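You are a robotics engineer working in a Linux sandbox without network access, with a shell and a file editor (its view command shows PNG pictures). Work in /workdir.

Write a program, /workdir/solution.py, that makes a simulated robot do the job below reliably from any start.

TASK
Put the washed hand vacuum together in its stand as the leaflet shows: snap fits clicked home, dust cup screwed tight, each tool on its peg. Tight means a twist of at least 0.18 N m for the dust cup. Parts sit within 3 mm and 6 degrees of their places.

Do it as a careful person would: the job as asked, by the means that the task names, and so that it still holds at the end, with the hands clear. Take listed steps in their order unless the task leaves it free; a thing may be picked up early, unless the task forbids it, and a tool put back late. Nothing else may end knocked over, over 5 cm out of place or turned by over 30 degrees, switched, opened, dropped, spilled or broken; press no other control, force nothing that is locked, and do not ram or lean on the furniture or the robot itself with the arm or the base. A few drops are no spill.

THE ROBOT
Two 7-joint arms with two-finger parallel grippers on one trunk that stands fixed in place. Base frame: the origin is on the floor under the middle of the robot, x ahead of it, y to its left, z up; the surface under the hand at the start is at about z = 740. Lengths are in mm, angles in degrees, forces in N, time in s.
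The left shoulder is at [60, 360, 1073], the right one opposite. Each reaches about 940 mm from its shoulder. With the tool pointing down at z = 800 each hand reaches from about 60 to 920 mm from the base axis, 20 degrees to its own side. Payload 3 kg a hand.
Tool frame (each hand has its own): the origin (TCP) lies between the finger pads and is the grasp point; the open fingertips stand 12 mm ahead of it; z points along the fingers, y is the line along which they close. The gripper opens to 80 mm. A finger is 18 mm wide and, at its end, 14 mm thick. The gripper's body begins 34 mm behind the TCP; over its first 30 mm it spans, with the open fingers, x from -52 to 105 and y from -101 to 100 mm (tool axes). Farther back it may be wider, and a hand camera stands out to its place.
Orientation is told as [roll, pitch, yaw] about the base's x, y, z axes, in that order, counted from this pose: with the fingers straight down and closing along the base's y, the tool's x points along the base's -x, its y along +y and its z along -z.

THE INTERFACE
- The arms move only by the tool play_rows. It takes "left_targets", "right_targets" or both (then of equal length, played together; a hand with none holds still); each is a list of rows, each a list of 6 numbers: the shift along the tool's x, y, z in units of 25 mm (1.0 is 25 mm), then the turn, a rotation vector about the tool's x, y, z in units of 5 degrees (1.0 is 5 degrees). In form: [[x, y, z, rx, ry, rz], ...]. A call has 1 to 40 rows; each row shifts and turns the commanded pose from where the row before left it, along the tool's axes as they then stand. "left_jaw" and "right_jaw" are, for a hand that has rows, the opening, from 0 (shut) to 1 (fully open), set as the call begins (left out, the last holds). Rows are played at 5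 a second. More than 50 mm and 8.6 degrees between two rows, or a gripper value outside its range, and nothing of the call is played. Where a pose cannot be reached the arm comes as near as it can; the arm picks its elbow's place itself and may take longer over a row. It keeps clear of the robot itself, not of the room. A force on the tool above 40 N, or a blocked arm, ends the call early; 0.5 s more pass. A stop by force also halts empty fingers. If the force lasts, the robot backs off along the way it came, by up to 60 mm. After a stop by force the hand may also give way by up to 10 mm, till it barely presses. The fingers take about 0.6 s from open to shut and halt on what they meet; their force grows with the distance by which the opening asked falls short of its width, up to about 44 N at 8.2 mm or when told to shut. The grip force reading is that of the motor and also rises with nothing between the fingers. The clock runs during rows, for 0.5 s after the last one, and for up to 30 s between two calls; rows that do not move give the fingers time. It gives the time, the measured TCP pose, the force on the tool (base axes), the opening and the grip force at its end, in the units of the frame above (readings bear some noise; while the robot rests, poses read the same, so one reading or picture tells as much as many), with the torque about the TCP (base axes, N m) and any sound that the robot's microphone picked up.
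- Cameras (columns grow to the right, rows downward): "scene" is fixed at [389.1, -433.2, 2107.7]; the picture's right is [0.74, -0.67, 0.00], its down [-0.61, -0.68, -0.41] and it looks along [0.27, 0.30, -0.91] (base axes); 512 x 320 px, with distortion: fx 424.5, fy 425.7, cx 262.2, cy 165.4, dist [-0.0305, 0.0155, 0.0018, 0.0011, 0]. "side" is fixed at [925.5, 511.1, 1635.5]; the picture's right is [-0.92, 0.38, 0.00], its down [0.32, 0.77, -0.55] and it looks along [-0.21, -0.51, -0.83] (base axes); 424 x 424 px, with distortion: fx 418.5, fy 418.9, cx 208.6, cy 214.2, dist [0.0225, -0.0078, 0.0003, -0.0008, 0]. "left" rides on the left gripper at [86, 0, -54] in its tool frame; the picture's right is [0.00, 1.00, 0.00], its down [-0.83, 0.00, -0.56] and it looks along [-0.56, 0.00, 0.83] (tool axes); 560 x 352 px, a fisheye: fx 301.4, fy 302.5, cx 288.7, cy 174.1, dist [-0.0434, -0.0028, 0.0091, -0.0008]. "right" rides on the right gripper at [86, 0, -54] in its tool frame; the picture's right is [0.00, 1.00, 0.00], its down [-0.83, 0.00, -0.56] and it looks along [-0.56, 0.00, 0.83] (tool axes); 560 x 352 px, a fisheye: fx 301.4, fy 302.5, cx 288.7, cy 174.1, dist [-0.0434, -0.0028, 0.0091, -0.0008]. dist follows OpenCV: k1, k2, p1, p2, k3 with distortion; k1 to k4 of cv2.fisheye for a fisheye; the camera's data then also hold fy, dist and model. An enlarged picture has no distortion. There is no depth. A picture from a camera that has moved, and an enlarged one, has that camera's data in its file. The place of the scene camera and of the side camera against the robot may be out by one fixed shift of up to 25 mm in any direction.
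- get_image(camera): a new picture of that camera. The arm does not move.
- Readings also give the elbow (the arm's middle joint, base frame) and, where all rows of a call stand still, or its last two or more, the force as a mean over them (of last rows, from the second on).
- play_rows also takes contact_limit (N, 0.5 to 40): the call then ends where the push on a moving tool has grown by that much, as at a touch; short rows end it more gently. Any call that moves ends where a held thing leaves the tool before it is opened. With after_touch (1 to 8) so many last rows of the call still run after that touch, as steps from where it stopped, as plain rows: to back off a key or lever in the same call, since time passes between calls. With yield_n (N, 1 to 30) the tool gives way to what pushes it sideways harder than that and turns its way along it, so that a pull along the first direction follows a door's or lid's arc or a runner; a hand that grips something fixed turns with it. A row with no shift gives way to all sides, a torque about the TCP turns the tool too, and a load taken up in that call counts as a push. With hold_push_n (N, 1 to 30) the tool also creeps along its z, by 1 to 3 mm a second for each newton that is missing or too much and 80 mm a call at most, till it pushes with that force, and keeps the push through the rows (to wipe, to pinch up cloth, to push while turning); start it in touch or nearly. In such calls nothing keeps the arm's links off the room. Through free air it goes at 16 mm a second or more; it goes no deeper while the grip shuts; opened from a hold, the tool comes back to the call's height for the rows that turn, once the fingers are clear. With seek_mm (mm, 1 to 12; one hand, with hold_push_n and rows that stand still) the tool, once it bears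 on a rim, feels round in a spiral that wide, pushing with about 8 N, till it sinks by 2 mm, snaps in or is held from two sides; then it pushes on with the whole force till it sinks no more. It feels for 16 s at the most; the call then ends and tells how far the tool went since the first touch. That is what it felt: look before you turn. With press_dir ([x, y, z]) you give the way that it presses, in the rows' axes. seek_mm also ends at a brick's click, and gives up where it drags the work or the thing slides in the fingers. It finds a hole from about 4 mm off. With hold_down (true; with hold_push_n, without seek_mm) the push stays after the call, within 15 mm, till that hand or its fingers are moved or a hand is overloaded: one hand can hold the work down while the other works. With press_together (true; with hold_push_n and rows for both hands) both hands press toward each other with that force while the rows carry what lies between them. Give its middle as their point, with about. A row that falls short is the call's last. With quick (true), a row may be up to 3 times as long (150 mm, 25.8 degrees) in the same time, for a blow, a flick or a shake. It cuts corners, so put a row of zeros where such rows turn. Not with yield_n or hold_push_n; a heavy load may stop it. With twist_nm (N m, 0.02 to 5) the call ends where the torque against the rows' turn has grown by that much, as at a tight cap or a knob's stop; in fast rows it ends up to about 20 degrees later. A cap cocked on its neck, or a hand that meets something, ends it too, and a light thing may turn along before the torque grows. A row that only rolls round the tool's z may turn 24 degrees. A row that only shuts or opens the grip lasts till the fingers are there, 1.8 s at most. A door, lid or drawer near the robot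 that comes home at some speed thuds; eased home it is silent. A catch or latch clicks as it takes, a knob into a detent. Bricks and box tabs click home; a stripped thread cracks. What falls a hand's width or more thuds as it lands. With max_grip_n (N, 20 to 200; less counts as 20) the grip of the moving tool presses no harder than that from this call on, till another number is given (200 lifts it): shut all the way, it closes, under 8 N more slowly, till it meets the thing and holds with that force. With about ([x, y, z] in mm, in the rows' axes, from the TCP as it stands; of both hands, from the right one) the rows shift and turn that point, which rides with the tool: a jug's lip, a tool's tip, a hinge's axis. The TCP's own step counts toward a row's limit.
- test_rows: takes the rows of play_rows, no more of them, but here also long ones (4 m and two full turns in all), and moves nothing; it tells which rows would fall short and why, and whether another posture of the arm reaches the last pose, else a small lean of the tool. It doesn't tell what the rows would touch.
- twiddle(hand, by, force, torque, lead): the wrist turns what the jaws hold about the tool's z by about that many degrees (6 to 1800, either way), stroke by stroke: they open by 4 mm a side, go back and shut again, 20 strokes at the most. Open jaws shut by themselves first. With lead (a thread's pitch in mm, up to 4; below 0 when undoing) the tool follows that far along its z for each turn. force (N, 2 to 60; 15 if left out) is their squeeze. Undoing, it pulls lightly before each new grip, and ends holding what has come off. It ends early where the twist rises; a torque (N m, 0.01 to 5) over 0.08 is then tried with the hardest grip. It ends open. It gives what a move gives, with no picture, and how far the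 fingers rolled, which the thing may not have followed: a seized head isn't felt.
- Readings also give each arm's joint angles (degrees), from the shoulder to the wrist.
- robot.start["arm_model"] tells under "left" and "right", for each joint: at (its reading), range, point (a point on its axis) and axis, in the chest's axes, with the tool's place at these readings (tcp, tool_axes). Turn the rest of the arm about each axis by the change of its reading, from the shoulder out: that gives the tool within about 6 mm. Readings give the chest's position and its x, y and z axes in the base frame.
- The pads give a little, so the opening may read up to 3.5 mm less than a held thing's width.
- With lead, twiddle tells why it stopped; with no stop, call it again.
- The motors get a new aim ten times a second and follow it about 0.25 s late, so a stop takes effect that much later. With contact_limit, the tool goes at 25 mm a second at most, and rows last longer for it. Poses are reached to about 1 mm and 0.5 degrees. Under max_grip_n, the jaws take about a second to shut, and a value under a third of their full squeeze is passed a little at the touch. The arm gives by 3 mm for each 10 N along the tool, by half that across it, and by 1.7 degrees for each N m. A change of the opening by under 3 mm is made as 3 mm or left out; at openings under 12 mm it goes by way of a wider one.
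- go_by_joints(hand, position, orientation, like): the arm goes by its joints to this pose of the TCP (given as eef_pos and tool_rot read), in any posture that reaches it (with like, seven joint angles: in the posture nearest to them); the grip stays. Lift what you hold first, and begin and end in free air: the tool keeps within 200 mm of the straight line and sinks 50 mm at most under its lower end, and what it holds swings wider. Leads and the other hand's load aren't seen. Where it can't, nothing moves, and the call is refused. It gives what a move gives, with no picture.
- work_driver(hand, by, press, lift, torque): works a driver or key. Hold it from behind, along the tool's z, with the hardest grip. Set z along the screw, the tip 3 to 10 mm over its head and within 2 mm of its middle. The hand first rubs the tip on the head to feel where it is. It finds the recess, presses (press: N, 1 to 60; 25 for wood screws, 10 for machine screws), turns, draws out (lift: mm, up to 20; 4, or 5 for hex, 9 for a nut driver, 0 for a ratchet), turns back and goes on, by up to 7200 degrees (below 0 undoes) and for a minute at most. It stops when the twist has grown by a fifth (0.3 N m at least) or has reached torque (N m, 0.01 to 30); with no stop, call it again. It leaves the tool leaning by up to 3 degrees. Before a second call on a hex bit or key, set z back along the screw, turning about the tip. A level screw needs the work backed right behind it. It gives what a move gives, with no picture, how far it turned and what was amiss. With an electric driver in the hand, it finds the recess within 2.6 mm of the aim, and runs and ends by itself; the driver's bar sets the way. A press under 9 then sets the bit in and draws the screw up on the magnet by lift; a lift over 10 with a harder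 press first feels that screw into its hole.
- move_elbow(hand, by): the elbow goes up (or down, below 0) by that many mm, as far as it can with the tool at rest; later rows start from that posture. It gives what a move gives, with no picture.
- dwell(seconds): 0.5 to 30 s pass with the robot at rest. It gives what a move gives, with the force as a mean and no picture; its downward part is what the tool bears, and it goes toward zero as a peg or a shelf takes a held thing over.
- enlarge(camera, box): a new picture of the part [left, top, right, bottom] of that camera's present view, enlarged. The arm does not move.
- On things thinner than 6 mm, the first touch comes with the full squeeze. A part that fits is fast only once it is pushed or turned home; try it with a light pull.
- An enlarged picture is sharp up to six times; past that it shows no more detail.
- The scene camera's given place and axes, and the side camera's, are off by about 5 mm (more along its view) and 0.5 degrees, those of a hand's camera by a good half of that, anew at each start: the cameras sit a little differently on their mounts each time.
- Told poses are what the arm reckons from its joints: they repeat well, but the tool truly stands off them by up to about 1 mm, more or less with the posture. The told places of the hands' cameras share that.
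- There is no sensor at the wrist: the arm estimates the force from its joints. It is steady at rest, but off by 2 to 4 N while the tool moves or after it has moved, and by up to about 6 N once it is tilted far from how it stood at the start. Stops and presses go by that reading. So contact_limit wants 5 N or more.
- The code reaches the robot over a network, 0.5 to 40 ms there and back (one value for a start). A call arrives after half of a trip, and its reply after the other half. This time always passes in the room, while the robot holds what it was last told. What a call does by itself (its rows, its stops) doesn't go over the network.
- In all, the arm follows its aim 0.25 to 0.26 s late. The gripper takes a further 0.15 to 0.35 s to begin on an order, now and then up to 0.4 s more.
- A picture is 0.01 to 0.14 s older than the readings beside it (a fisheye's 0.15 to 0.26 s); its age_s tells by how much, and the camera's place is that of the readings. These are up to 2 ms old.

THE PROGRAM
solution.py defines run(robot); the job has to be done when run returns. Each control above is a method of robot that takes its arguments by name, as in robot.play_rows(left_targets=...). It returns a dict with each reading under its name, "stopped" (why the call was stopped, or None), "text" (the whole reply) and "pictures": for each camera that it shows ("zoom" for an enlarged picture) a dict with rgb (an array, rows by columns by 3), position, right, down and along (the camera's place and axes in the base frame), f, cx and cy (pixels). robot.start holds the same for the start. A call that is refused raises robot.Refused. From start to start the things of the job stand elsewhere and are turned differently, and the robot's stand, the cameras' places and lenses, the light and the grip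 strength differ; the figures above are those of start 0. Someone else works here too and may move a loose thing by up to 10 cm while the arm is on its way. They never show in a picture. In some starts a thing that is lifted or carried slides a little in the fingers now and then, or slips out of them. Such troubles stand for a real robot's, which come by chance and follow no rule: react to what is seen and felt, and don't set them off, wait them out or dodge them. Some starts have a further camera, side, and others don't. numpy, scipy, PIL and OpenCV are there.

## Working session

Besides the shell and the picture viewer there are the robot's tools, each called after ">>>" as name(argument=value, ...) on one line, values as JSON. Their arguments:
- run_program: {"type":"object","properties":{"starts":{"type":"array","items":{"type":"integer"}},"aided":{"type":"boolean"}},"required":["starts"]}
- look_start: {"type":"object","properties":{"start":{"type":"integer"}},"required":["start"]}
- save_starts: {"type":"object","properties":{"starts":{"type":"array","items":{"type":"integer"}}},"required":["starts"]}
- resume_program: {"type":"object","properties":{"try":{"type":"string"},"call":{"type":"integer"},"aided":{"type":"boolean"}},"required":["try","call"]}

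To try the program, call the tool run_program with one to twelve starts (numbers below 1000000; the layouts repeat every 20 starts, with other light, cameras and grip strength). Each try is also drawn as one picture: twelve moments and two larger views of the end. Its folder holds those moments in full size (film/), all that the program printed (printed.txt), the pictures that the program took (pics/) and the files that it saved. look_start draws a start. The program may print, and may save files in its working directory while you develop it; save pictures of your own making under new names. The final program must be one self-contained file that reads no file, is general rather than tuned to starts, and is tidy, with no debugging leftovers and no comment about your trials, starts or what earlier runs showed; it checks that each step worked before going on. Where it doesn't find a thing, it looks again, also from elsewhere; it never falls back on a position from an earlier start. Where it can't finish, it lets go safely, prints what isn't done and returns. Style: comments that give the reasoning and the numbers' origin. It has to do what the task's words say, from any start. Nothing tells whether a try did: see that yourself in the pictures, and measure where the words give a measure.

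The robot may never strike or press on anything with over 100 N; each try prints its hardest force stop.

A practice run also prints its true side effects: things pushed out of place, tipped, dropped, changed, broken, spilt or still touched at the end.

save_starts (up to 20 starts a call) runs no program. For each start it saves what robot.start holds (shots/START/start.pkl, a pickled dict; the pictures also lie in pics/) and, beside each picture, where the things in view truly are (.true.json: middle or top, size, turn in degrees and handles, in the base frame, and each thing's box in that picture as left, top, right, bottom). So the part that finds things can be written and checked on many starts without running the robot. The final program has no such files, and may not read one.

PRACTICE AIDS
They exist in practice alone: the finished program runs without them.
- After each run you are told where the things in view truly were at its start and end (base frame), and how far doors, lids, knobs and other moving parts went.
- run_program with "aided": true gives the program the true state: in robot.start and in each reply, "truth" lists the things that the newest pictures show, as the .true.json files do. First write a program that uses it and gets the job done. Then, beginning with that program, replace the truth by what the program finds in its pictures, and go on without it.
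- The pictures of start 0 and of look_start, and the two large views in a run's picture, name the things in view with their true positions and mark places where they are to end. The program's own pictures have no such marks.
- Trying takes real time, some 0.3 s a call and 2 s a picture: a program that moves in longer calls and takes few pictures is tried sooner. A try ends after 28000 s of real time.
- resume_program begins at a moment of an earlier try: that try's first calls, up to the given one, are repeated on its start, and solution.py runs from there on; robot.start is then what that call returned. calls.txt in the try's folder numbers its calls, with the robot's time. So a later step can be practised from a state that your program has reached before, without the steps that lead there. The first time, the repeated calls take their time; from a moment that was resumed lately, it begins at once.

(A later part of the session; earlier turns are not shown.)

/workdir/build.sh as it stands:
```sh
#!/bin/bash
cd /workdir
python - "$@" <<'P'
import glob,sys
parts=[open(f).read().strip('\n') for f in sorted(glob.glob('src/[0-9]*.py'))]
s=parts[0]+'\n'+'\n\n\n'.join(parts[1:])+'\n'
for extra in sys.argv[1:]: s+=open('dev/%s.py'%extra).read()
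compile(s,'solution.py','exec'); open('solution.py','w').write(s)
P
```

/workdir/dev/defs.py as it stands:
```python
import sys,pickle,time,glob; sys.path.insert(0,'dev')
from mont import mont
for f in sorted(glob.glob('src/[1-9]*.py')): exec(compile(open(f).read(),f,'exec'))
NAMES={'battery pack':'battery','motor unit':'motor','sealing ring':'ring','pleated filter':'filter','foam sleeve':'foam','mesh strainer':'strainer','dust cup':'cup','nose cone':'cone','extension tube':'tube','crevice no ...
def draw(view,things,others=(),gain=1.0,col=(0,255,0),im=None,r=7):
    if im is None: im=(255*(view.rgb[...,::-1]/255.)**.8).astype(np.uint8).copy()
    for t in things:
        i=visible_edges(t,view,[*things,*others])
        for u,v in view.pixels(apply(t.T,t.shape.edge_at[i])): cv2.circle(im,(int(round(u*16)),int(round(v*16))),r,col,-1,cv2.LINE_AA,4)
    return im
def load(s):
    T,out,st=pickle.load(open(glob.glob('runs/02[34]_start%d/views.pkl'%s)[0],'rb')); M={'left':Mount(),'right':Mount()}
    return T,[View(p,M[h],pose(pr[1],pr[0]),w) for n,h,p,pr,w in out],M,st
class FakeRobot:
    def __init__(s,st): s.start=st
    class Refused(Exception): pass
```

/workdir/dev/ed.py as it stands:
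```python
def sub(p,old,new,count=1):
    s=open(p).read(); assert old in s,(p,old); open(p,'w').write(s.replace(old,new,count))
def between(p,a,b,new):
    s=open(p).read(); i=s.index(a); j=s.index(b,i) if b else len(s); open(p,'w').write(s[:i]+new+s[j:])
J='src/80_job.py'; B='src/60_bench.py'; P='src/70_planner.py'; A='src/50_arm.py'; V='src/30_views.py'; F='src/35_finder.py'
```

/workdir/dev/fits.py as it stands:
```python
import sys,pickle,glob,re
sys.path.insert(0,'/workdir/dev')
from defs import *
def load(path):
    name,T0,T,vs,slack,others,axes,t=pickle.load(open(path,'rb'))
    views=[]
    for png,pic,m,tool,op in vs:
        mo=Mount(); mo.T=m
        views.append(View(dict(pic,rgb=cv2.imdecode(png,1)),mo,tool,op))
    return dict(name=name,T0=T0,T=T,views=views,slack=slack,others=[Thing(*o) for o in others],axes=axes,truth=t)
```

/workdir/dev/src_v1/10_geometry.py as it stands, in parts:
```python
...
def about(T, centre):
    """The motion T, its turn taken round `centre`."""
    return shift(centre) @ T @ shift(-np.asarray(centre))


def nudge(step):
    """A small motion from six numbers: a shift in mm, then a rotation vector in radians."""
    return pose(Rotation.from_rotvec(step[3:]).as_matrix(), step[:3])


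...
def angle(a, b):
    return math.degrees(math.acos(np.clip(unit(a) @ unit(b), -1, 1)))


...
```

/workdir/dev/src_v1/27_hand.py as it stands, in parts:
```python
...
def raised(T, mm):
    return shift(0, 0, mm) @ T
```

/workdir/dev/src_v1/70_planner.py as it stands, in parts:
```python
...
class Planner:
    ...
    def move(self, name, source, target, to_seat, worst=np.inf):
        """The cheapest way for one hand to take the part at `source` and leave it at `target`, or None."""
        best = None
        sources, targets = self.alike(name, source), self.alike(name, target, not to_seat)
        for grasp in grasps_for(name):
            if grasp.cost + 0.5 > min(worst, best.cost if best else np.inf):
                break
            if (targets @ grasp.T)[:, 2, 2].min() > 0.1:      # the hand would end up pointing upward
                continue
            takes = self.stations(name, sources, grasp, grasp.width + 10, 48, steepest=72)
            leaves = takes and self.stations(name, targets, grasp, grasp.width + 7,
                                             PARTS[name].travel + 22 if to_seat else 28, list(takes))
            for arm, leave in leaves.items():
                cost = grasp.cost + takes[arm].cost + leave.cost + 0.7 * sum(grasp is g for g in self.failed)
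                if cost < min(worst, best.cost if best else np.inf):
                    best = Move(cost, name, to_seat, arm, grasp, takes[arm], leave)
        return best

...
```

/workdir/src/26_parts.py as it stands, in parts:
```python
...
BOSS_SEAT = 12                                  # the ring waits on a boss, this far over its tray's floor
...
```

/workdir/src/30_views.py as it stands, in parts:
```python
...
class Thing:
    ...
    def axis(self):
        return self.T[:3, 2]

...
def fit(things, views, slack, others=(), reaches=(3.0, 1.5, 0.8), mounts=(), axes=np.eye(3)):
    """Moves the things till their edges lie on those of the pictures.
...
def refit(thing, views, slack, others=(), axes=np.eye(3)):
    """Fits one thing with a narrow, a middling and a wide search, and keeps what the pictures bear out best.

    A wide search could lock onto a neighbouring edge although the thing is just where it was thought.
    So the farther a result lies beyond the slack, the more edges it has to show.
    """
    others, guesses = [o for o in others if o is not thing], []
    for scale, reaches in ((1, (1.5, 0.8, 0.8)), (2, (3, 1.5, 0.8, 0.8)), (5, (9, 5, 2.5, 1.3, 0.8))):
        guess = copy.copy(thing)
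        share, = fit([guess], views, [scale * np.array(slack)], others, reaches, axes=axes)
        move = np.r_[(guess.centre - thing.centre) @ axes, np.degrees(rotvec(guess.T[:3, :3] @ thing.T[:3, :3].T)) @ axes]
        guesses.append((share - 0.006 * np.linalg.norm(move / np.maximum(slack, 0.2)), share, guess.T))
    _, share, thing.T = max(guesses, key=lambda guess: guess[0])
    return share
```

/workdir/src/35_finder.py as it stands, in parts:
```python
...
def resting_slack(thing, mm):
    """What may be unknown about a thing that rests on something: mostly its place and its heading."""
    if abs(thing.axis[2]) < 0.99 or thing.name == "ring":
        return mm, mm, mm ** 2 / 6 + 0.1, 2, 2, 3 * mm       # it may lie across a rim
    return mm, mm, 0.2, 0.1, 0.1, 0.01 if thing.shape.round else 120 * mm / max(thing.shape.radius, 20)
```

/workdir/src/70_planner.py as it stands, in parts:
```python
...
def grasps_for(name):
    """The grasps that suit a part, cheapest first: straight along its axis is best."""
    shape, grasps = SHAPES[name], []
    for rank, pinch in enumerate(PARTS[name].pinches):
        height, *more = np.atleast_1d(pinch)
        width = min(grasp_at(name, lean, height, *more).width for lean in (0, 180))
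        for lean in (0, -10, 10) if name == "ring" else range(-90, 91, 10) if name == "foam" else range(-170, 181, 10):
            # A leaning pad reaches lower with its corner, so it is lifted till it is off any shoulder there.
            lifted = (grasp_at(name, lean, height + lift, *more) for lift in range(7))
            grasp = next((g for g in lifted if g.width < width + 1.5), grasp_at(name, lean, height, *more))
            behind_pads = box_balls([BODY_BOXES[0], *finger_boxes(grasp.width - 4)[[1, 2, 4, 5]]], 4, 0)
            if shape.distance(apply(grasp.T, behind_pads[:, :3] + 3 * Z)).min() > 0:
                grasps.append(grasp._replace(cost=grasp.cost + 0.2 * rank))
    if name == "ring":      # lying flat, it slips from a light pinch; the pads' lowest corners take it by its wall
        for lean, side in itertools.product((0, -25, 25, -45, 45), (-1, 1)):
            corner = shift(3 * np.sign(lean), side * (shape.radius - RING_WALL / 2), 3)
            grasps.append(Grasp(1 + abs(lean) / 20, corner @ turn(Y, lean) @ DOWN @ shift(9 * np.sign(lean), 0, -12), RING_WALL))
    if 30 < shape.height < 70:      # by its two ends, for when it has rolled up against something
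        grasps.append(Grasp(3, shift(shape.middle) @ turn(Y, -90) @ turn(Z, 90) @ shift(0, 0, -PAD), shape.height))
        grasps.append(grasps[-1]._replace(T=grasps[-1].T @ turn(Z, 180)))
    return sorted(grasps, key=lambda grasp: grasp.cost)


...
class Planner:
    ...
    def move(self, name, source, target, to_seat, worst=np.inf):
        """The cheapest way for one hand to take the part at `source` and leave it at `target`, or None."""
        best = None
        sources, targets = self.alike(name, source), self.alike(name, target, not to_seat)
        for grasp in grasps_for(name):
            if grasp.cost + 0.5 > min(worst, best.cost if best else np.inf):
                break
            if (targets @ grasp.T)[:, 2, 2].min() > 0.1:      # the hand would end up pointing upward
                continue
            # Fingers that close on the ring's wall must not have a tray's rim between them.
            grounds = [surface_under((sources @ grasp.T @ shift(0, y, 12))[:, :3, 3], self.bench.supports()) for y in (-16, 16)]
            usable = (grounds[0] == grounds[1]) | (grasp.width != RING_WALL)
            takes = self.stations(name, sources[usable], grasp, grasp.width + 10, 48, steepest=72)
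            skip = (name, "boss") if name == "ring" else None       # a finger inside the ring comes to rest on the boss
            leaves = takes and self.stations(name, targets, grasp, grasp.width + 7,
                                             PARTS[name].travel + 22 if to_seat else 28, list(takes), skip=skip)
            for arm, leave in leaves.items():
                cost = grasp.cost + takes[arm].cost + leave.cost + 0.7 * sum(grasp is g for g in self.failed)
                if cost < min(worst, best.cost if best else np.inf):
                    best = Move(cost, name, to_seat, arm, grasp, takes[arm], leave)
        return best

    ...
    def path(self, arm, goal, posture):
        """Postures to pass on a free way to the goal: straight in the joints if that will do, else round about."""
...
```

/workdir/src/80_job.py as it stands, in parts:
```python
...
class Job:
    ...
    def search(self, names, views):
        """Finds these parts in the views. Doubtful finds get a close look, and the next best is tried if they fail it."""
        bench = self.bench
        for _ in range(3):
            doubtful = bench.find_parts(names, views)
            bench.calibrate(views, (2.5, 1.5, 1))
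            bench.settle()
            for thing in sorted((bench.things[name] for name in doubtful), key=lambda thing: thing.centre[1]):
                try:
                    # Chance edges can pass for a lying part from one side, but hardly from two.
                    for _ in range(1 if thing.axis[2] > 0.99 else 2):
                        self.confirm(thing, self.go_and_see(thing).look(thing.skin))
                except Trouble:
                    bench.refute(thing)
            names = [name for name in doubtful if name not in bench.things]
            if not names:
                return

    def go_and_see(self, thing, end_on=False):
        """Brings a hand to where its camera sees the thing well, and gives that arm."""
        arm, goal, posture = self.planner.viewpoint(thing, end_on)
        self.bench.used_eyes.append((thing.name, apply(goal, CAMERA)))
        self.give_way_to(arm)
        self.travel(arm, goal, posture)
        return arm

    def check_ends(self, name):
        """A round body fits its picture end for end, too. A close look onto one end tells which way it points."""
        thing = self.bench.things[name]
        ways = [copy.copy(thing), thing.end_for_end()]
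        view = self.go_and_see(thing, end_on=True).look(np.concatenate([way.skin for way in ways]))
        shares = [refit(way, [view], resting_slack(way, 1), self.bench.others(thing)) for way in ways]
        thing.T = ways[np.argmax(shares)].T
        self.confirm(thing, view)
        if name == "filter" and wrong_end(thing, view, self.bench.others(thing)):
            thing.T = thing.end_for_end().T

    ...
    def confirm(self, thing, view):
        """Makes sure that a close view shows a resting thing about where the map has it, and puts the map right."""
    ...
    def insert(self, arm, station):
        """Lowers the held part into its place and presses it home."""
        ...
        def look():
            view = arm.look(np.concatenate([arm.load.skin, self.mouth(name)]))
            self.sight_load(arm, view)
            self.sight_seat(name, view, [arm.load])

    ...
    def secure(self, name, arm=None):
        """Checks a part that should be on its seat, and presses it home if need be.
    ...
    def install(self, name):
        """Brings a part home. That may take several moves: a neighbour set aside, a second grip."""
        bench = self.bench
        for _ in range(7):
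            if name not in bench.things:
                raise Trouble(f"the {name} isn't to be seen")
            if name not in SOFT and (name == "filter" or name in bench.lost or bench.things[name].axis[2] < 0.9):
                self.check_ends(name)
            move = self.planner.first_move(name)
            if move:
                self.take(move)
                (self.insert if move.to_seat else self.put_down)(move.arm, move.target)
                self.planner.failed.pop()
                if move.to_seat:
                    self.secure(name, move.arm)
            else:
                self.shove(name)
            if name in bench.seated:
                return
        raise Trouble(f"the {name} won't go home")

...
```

```bash
cd /workdir; export OMP_NUM_THREADS=1 OPENBLAS_NUM_THREADS=1; cat > /tmp/e.py <<'E'
exec(open('dev/ed.py').read())
sub(F,'''    if abs(thing.axis[2]) < 0.99 or thing.name == "ring":
        return mm, mm, mm ** 2 / 6 + 0.1, 2, 2, 3 * mm       # it may lie across a rim''','''    # What lies may lie across a rim. For the flat ring, only a close look can tell.
    if abs(thing.axis[2]) < 0.99 or thing.name == "ring" and mm <= 1:
        return mm, mm, mm ** 2 / 6 + 0.1, 2, 2, 3 * mm''')
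sub(P,'''            skip = (name, "boss") if name == "ring" else None       # a finger inside the ring comes to rest on the boss
''','')
sub(P,', list(takes), skip=skip)',', list(takes))')
sub(B,'''        if name == "ring":
            return [thing.T[:3, 3] + BOSS_SEAT * Z for''','''        if name == "ring":      # it is let go just above: a finger that rested on the boss would drag the tray as it opens
            return [thing.T[:3, 3] + (thing.shape.height + 2) * Z for''')
sub(J,'''                self.check_ends(name)
''','''                self.check_ends(name)
            if name == "ring" and name in bench.lost:
                self.look_closely(bench.things[name])
''')
sub(J,'''                    self.secure(name, move.arm)
''','''                    self.secure(name, move.arm)
                elif move.name == "ring":       # it has dropped onto its boss, perhaps askew
                    bench.things[name].T, bench.lost[name] = raised(bench.things["boss"].T, BOSS_SEAT), bench.things["boss"].centre
''')
sub(J,'self.confirm(thing, self.go_and_see(thing).look(thing.skin))','self.look_closely(thing)')
sub(J,'''    def check_ends(self''','''    def look_closely(self, thing):
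        self.confirm(thing, self.go_and_see(thing).look(thing.skin))

    def check_ends(self''')
between(V,'''    others, guesses = [o for o in others if o is not thing], []''','''        move = np.r_''','''    others, guesses = [o for o in others if o is not thing], []
    searches = [(thing.T, 1, (1.5, 0.8, 0.8)), (thing.T, 2, (3, 1.5, 0.8, 0.8)), (thing.T, 5, (9, 5, 2.5, 1.3, 0.8))]
    if thing.name == "ring":        # its edges lie so close that a fit can mix them up; it then shows less than 0.75 of them
        jolts = np.random.default_rng(0).normal(0, np.multiply(slack, (2, 2, 2, *[math.radians(6)] * 3)), (25, 6))
        searches += [(about(nudge((jolt.reshape(2, 3) @ axes.T).ravel()), thing.centre) @ thing.T, 5, (5, 2.5, 1.3, 0.8)) for jolt in jolts]
    for T, scale, reaches in searches:
        if len(guesses) >= 3 and max(share for _, share, _ in guesses) > 0.75:
            break
        guess = copy.copy(thing)
        guess.T = T
        share, = fit([guess], views, [scale * np.array(slack)], others, reaches, axes=axes)
''')
E
python /tmp/e.py; ./build.sh; cat dev/fits.py | tail -8; cat > dev/r4.py <<'E'
import sys; sys.path.insert(0,'/workdir/dev')
from fits import *
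for run in sorted(glob.glob('runs/05[034]_*')):
    for l in open(run+'/log.txt'):
        m=re.match(r'   fit (\d+) ring share ([\d.]+)',l)
        if not m or not 0.3<float(m[2])<0.75: continue
        name,T0,T,views,slack,others,axes,t=load('%s/fit%03d.pkl'%(run,int(m[1])))
        if not t: continue
        th=Thing(name,T0)
        if np.linalg.norm(th.centre-t['centre'])>8 or len(views)>1: continue
        if slack[0]==1 and slack[1]==1: slack=resting_slack(th,1)
        t0=time.time(); s=refit(th,views,slack,others,axes)
        print(run[5:],m[1],m[2],'-> %.2f'%s,(th.centre-t['centre']).round(1),'tilt %.0f/%d'%(angle(th.axis,Z),t['tilt']),'%.1fs'%(time.time()-t0),slack[1])
E
python dev/r4.py
```

```text
from defs import *
def load(path):
    name,T0,T,vs,slack,others,axes,t=pickle.load(open(path,'rb'))
    views=[]
    for png,pic,m,tool,op in vs:
        mo=Mount(); mo.T=m
        views.append(View(dict(pic,rgb=cv2.imdecode(png,1)),mo,tool,op))
    return dict(name=name,T0=T0,T=T,views=views,slack=slack,others=[Thing(*o) for o in others],axes=axes,truth=t)Traceback (most recent call last):
  File "/workdir/dev/r4.py", line 9, in <module>
    th=Thing(name,T0)
  File "src/30_views.py", line 13, in __init__
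    self.name, self.shape, self.T = name, oval(name, squeeze) if squeeze else SHAPES[name], T
                                                                              ~~~~~~^^^^^^
KeyError: 'name'
```

```bash
cd /workdir; export OMP_NUM_THREADS=1 OPENBLAS_NUM_THREADS=1; sed -i "s/int(m\[1\])))/int(m[1]))).values()/" dev/r4.py; python dev/r4.py
```

```text
050_start2013 61 0.74 -> 0.75 [-0.2 -0.6  0. ] tilt 1/180 0.6s 1
050_start2016 55 0.72 -> 0.73 [-0.4 -1.4  3.5] tilt 179/180 1.1s 1
050_start2016 66 0.58 -> 0.71 [-1.6 -0.5  4.3] tilt 2/180 1.2s 1
050_start2016 67 0.70 -> 0.72 [-0.9  0.6  3.9] tilt 1/180 1.1s 1
050_start2018 62 0.65 -> 0.75 [ 1.9  0.6 -2.8] tilt 175/0 0.5s 1
050_start2018 63 0.67 -> 0.87 [ 3.   0.4 -1.6] tilt 179/0 0.6s 1
053_start2000 53 0.48 -> 0.89 [ 0.3 -0.1 -0.6] tilt 11/11 0.1s 1
053_start2000 54 0.50 -> 0.89 [ 1.  -0.  -0.6] tilt 11/11 0.4s 1
053_start2000 55 0.45 -> 0.89 [ 0.2 -0.1 -0.9] tilt 11/11 0.1s 1
053_start2000 56 0.57 -> 0.87 [ 0.7 -1.3 -0.6] tilt 11/11 0.1s 1
053_start2000 57 0.50 -> 0.90 [ 0.6 -0.1 -1.1] tilt 11/11 0.1s 1
053_start2003 60 0.49 -> 0.90 [ 0.3  0.3 -0.5] tilt 10/10 0.1s 1
053_start2003 61 0.52 -> 0.92 [0.7 0.2 0. ] tilt 10/10 0.1s 1
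053_start2003 62 0.62 -> 0.87 [ 0.5 -0.2 -0.2] tilt 10/10 0.1s 1
053_start2003 63 0.52 -> 0.91 [ 0.2  0.2 -0.1] tilt 10/10 0.1s 1
053_start2006 41 0.72 -> 0.72 [-0.5  0.5  0.1] tilt 41/139 0.9s 1
053_start2006 42 0.72 -> 0.72 [-0.3  0.6  0.1] tilt 41/139 0.8s 1
053_start2006 47 0.64 -> 0.68 [1.3 0.8 1.2] tilt 1/180 0.6s 1
053_start2013 45 0.68 -> 0.84 [ 0.8  0.7 -0.7] tilt 5/5 0.1s 1
053_start2013 46 0.61 -> 0.85 [ 0.2  0.8 -0.3] tilt 5/5 0.1s 1
053_start2013 48 0.52 -> 0.87 [ 1.1  0.4 -0.2] tilt 1/2 0.2s 0.3
053_start2013 49 0.53 -> 0.87 [0.4 0.2 0.6] tilt 2/2 0.5s 0.3
053_start2013 55 0.36 -> 0.90 [-0.2  0.3  0.7] tilt 24/24 0.2s 1
053_start2013 56 0.37 -> 0.89 [ 0.3 -0.2  0.9] tilt 25/24 0.2s 1
053_start2013 61 0.31 -> 0.90 [-0.3  0.2  1.1] tilt 24/24 0.1s 1
053_start2013 62 0.50 -> 0.87 [ 0.7 -0.4  1.1] tilt 25/24 0.1s 1
053_start2013 67 0.44 -> 0.86 [ 0.6 -0.7  1.3] tilt 24/24 0.1s 1
053_start2013 68 0.34 -> 0.89 [-0.2 -1.1  1.2] tilt 24/24 0.2s 1
053_start2013 69 0.31 -> 0.90 [-0.6 -0.3  1.4] tilt 24/24 0.1s 1
053_start2016 44 0.54 -> 0.81 [ 0.5 -0.6 -1.2] tilt 9/7 0.1s 1
053_start2016 58 0.69 -> 0.80 [ 0.8  0.9 -0.1] tilt 7/7 0.3s 0.3
054_start2002 36 0.71 -> 0.91 [ 0.4 -0.1 -0.1] tilt 1/0 0.3s 1
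054_start2002 37 0.72 -> 0.72 [ 0.6  0.2 -1.6] tilt 4/0 0.6s 1
054_start2002 44 0.47 -> 0.86 [-0.9 -0.3 -0.7] tilt 1/1 0.1s 0.3
054_start2002 45 0.35 -> 0.86 [-0.6 -0.5 -0.3] tilt 1/1 0.5s 0.3
054_start2002 46 0.68 -> 0.86 [-1.1 -0.2 -0.8] tilt 2/1 0.5s 0.3
054_start2002 54 0.55 -> 0.75 [-0.   1.1 -0.5] tilt 22/26 0.2s 1
054_start2002 65 0.56 -> 0.91 [-0.3 -0.2  0.2] tilt 29/26 0.2s 1
054_start2002 66 0.47 -> 0.72 [ 3.1  3.5 -3.7] tilt 32/26 0.6s 1
054_start2004 47 0.51 -> 0.69 [ 0.5  1.4 -0.2] tilt 29/26 0.6s 1
054_start2004 48 0.56 -> 0.87 [0.3 0.8 0.6] tilt 24/26 0.1s 1
054_start2004 49 0.51 -> 0.85 [ 1.   0.6 -0.3] tilt 26/26 0.3s 1
054_start2009 43 0.71 -> 0.72 [1.  1.5 0.6] tilt 2/180 0.7s 1
054_start2011 39 0.62 -> 0.84 [-1.6 -0.8 -0.3] tilt 1/0 0.1s 1
054_start2011 59 0.60 -> 0.65 [-0.9 -3.4 -3.9] tilt 5/0 0.6s 1
054_start2011 60 0.52 -> 0.80 [-1.6  1.7 -2.1] tilt 1/0 0.4s 1
054_start2011 61 0.46 -> 0.84 [ 1.4 -0.4 -0. ] tilt 179/0 0.3s 1
054_start2011 62 0.68 -> 0.83 [-1.5  2.9 -2.6] tilt 179/0 0.3s 1
054_start2012 38 0.74 -> 0.74 [ 0.5 -1.5 -1.1] tilt 13/166 0.6s 1
```

```bash
cd /workdir && ls -la . src dev | head -100 && wc -l src/* solution.py && cat build.sh
```

```text
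.:
total 180
drwxr-xr-x   9 agent agent   4096 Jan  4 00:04 .
drwxr-xr-x  22 root  root    4096 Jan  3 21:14 ..
-rwxr-xr-x   1 agent agent    314 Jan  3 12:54 build.sh
drwxr-xr-x   3 agent agent   4096 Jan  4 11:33 dev
-rwxr-xr-x   1 agent agent   1284 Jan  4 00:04 ev.sh
-rwxr-xr-x   1 agent agent     29 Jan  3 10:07 last.sh
-rwxr-xr-x   1 agent agent    405 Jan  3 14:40 lg.sh
-rw-r--r--   1 agent agent    815 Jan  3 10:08 m2.py
-rw-r--r--   1 agent agent    877 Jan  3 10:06 mont.py
drwxr-xr-x   2 agent agent   4096 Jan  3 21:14 pics
drwxr-xr-x 148 agent agent   4096 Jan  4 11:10 runs
drwxr-xr-x  22 agent agent   4096 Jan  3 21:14 shots
-rw-r--r--   1 agent agent 120110 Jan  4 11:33 solution.py
drwxr-xr-x   2 agent agent   4096 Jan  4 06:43 src
drwxr-xr-x   3 agent agent   4096 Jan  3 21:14 start0
drwxr-xr-x   2 agent agent   4096 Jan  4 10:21 v

dev:
total 872
drwxr-xr-x 3 agent agent   4096 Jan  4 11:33 .
drwxr-xr-x 9 agent agent   4096 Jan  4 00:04 ..
-rw-r--r-- 1 agent agent  57341 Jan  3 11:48 G.pkl
-rw-r--r-- 1 agent agent 140124 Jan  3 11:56 Ra.pkl
-rw-r--r-- 1 agent agent 140084 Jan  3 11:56 Rb.pkl
-rw-r--r-- 1 agent agent   2026 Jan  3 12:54 a.txt
-rw-r--r-- 1 agent agent   2023 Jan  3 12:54 b.txt
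-rw-r--r-- 1 agent agent    933 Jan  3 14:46 band.py
-rw-r--r-- 1 agent agent   4666 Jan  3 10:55 base0.py
-rw-r--r-- 1 agent agent   1882 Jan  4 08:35 chaos.py
-rw-r--r-- 1 agent agent     77 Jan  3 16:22 chk.py
-rw-r--r-- 1 agent agent   1295 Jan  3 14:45 col.py
-rw-r--r-- 1 agent agent   3665 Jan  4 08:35 debug.py
-rw-r--r-- 1 agent agent   1189 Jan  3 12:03 defs.py
-rw-r--r-- 1 agent agent   4331 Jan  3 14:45 e1.py
-rw-r--r-- 1 agent agent  15020 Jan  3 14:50 e2.py
-rw-r--r-- 1 agent agent   1863 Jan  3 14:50 e3.py
-rw-r--r-- 1 agent agent   2096 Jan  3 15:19 e4.py
-rw-r--r-- 1 agent agent   9625 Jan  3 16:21 e5.py
-rw-r--r-- 1 agent agent   2973 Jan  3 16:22 e6.py
-rw-r--r-- 1 agent agent    371 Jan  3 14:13 ed.py
-rw-r--r-- 1 agent agent   1260 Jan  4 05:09 ends.py
-rw-r--r-- 1 agent agent   1202 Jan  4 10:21 exp.py
-rw-r--r-- 1 agent agent 115116 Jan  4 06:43 final_v1.py
-rw-r--r-- 1 agent agent    421 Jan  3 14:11 fits.py
-rw-r--r-- 1 agent agent   3068 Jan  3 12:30 map100.pkl
-rw-r--r-- 1 agent agent   3068 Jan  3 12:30 map101.pkl
-rw-r--r-- 1 agent agent   3068 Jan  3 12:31 map102.pkl
-rw-r--r-- 1 agent agent   3068 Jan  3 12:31 map103.pkl
-rw-r--r-- 1 agent agent   3068 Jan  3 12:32 map104.pkl
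-rw-r--r-- 1 agent agent   3068 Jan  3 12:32 map105.pkl
-rw-r--r-- 1 agent agent   3068 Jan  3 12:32 map106.pkl
-rw-r--r-- 1 agent agent   3068 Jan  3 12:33 map107.pkl
-rw-r--r-- 1 agent agent   3068 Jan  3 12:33 map108.pkl
-rw-r--r-- 1 agent agent   3068 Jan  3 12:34 map109.pkl
-rw-r--r-- 1 agent agent   3068 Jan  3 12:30 map110.pkl
-rw-r--r-- 1 agent agent   3068 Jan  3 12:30 map111.pkl
-rw-r--r-- 1 agent agent   3068 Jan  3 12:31 map112.pkl
-rw-r--r-- 1 agent agent   3068 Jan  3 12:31 map113.pkl
-rw-r--r-- 1 agent agent   3068 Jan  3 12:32 map114.pkl
-rw-r--r-- 1 agent agent   3068 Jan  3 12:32 map115.pkl
-rw-r--r-- 1 agent agent   3068 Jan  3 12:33 map116.pkl
-rw-r--r-- 1 agent agent   3068 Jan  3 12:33 map117.pkl
-rw-r--r-- 1 agent agent   3068 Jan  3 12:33 map118.pkl
-rw-r--r-- 1 agent agent   3068 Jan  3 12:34 map119.pkl
-rw-r--r-- 1 agent agent   2271 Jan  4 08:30 mc1.txt
-rw-r--r-- 1 agent agent   2643 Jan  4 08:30 mc2.txt
-rw-r--r-- 1 agent agent   1220 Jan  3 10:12 meas.py
-rw-r--r-- 1 agent agent    728 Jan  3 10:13 meas2.py
-rw-r--r-- 1 agent agent    949 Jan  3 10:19 meas3.py
-rw-r--r-- 1 agent agent   1926 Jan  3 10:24 meas4.py
-rw-r--r-- 1 agent agent   3163 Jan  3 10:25 meas5.py
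-rw-r--r-- 1 agent agent   1078 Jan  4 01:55 mem.py
-rw-r--r-- 1 agent agent    877 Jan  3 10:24 mont.py
-rw-r--r-- 1 agent agent   2338 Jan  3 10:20 outlines.py
-rw-r--r-- 1 agent agent   1144 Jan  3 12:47 p1.py
-rw-r--r-- 1 agent agent   2347 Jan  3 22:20 p2.py
-rw-r--r-- 1 agent agent    774 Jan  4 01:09 p3.py
-rw-r--r-- 1 agent agent   1958 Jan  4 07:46 p4.py
-rw-r--r-- 1 agent agent   2106 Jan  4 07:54 p5.py
-rw-r--r-- 1 agent agent   1385 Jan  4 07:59 p6.py
-rw-r--r-- 1 agent agent   1013 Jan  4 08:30 p7.py
-rw-r--r-- 1 agent agent    836 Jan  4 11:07 p8.py
-rw-r--r-- 1 agent agent    840 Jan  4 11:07 p9.py
-rw-r--r-- 1 agent agent    608 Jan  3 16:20 r1.py
-rw-r--r-- 1 agent agent    753 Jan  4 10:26 r2.py
-rw-r--r-- 1 agent agent   1054 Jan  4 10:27 r3.py
-rw-r--r-- 1 agent agent    765 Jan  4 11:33 r4.py
-rw-r--r-- 1 agent agent   2570 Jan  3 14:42 refine.py
-rw-r--r-- 1 agent agent    685 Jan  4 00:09 resume.py
-rw-r--r-- 1 agent agent    444 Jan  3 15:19 rf.py
-rw-r--r-- 1 agent agent    982 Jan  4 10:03 ringlog.py
-rw-r--r-- 1 agent agent    711 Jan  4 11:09 ringonly.py
-rw-r--r-- 1 agent agent   1271 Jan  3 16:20 rv.py
-rw-r--r-- 1 agent agent    314 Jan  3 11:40 s1.py
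-rw-r--r-- 1 agent agent    527 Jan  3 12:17 s10.py
-rw-r--r-- 1 agent agent    475 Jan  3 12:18 s11.py
-rw-r--r-- 1 agent agent    955 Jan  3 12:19 s12.py
-rw-r--r-- 1 agent agent   1340 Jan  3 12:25 s13.py
    16 src/00_head.py
    82 src/10_geometry.py
   157 src/20_solids.py
    71 src/25_catalogue.py
    32 src/26_parts.py
    57 src/27_hand.py
   236 src/30_views.py
   147 src/35_finder.py
    72 src/40_kinematics.py
   160 src/50_arm.py
   198 src/60_bench.py
   339 src/70_planner.py
   577 src/80_job.py
  2155 solution.py
  4299 total
#!/bin/bash
cd /workdir
python - "$@" <<'P'
import glob,sys
parts=[open(f).read().strip('\n') for f in sorted(glob.glob('src/[0-9]*.py'))]
s=parts[0]+'\n'+'\n\n\n'.join(parts[1:])+'\n'
for extra in sys.argv[1:]: s+=open('dev/%s.py'%extra).read()
compile(s,'solution.py','exec'); open('solution.py','w').write(s)
P
```

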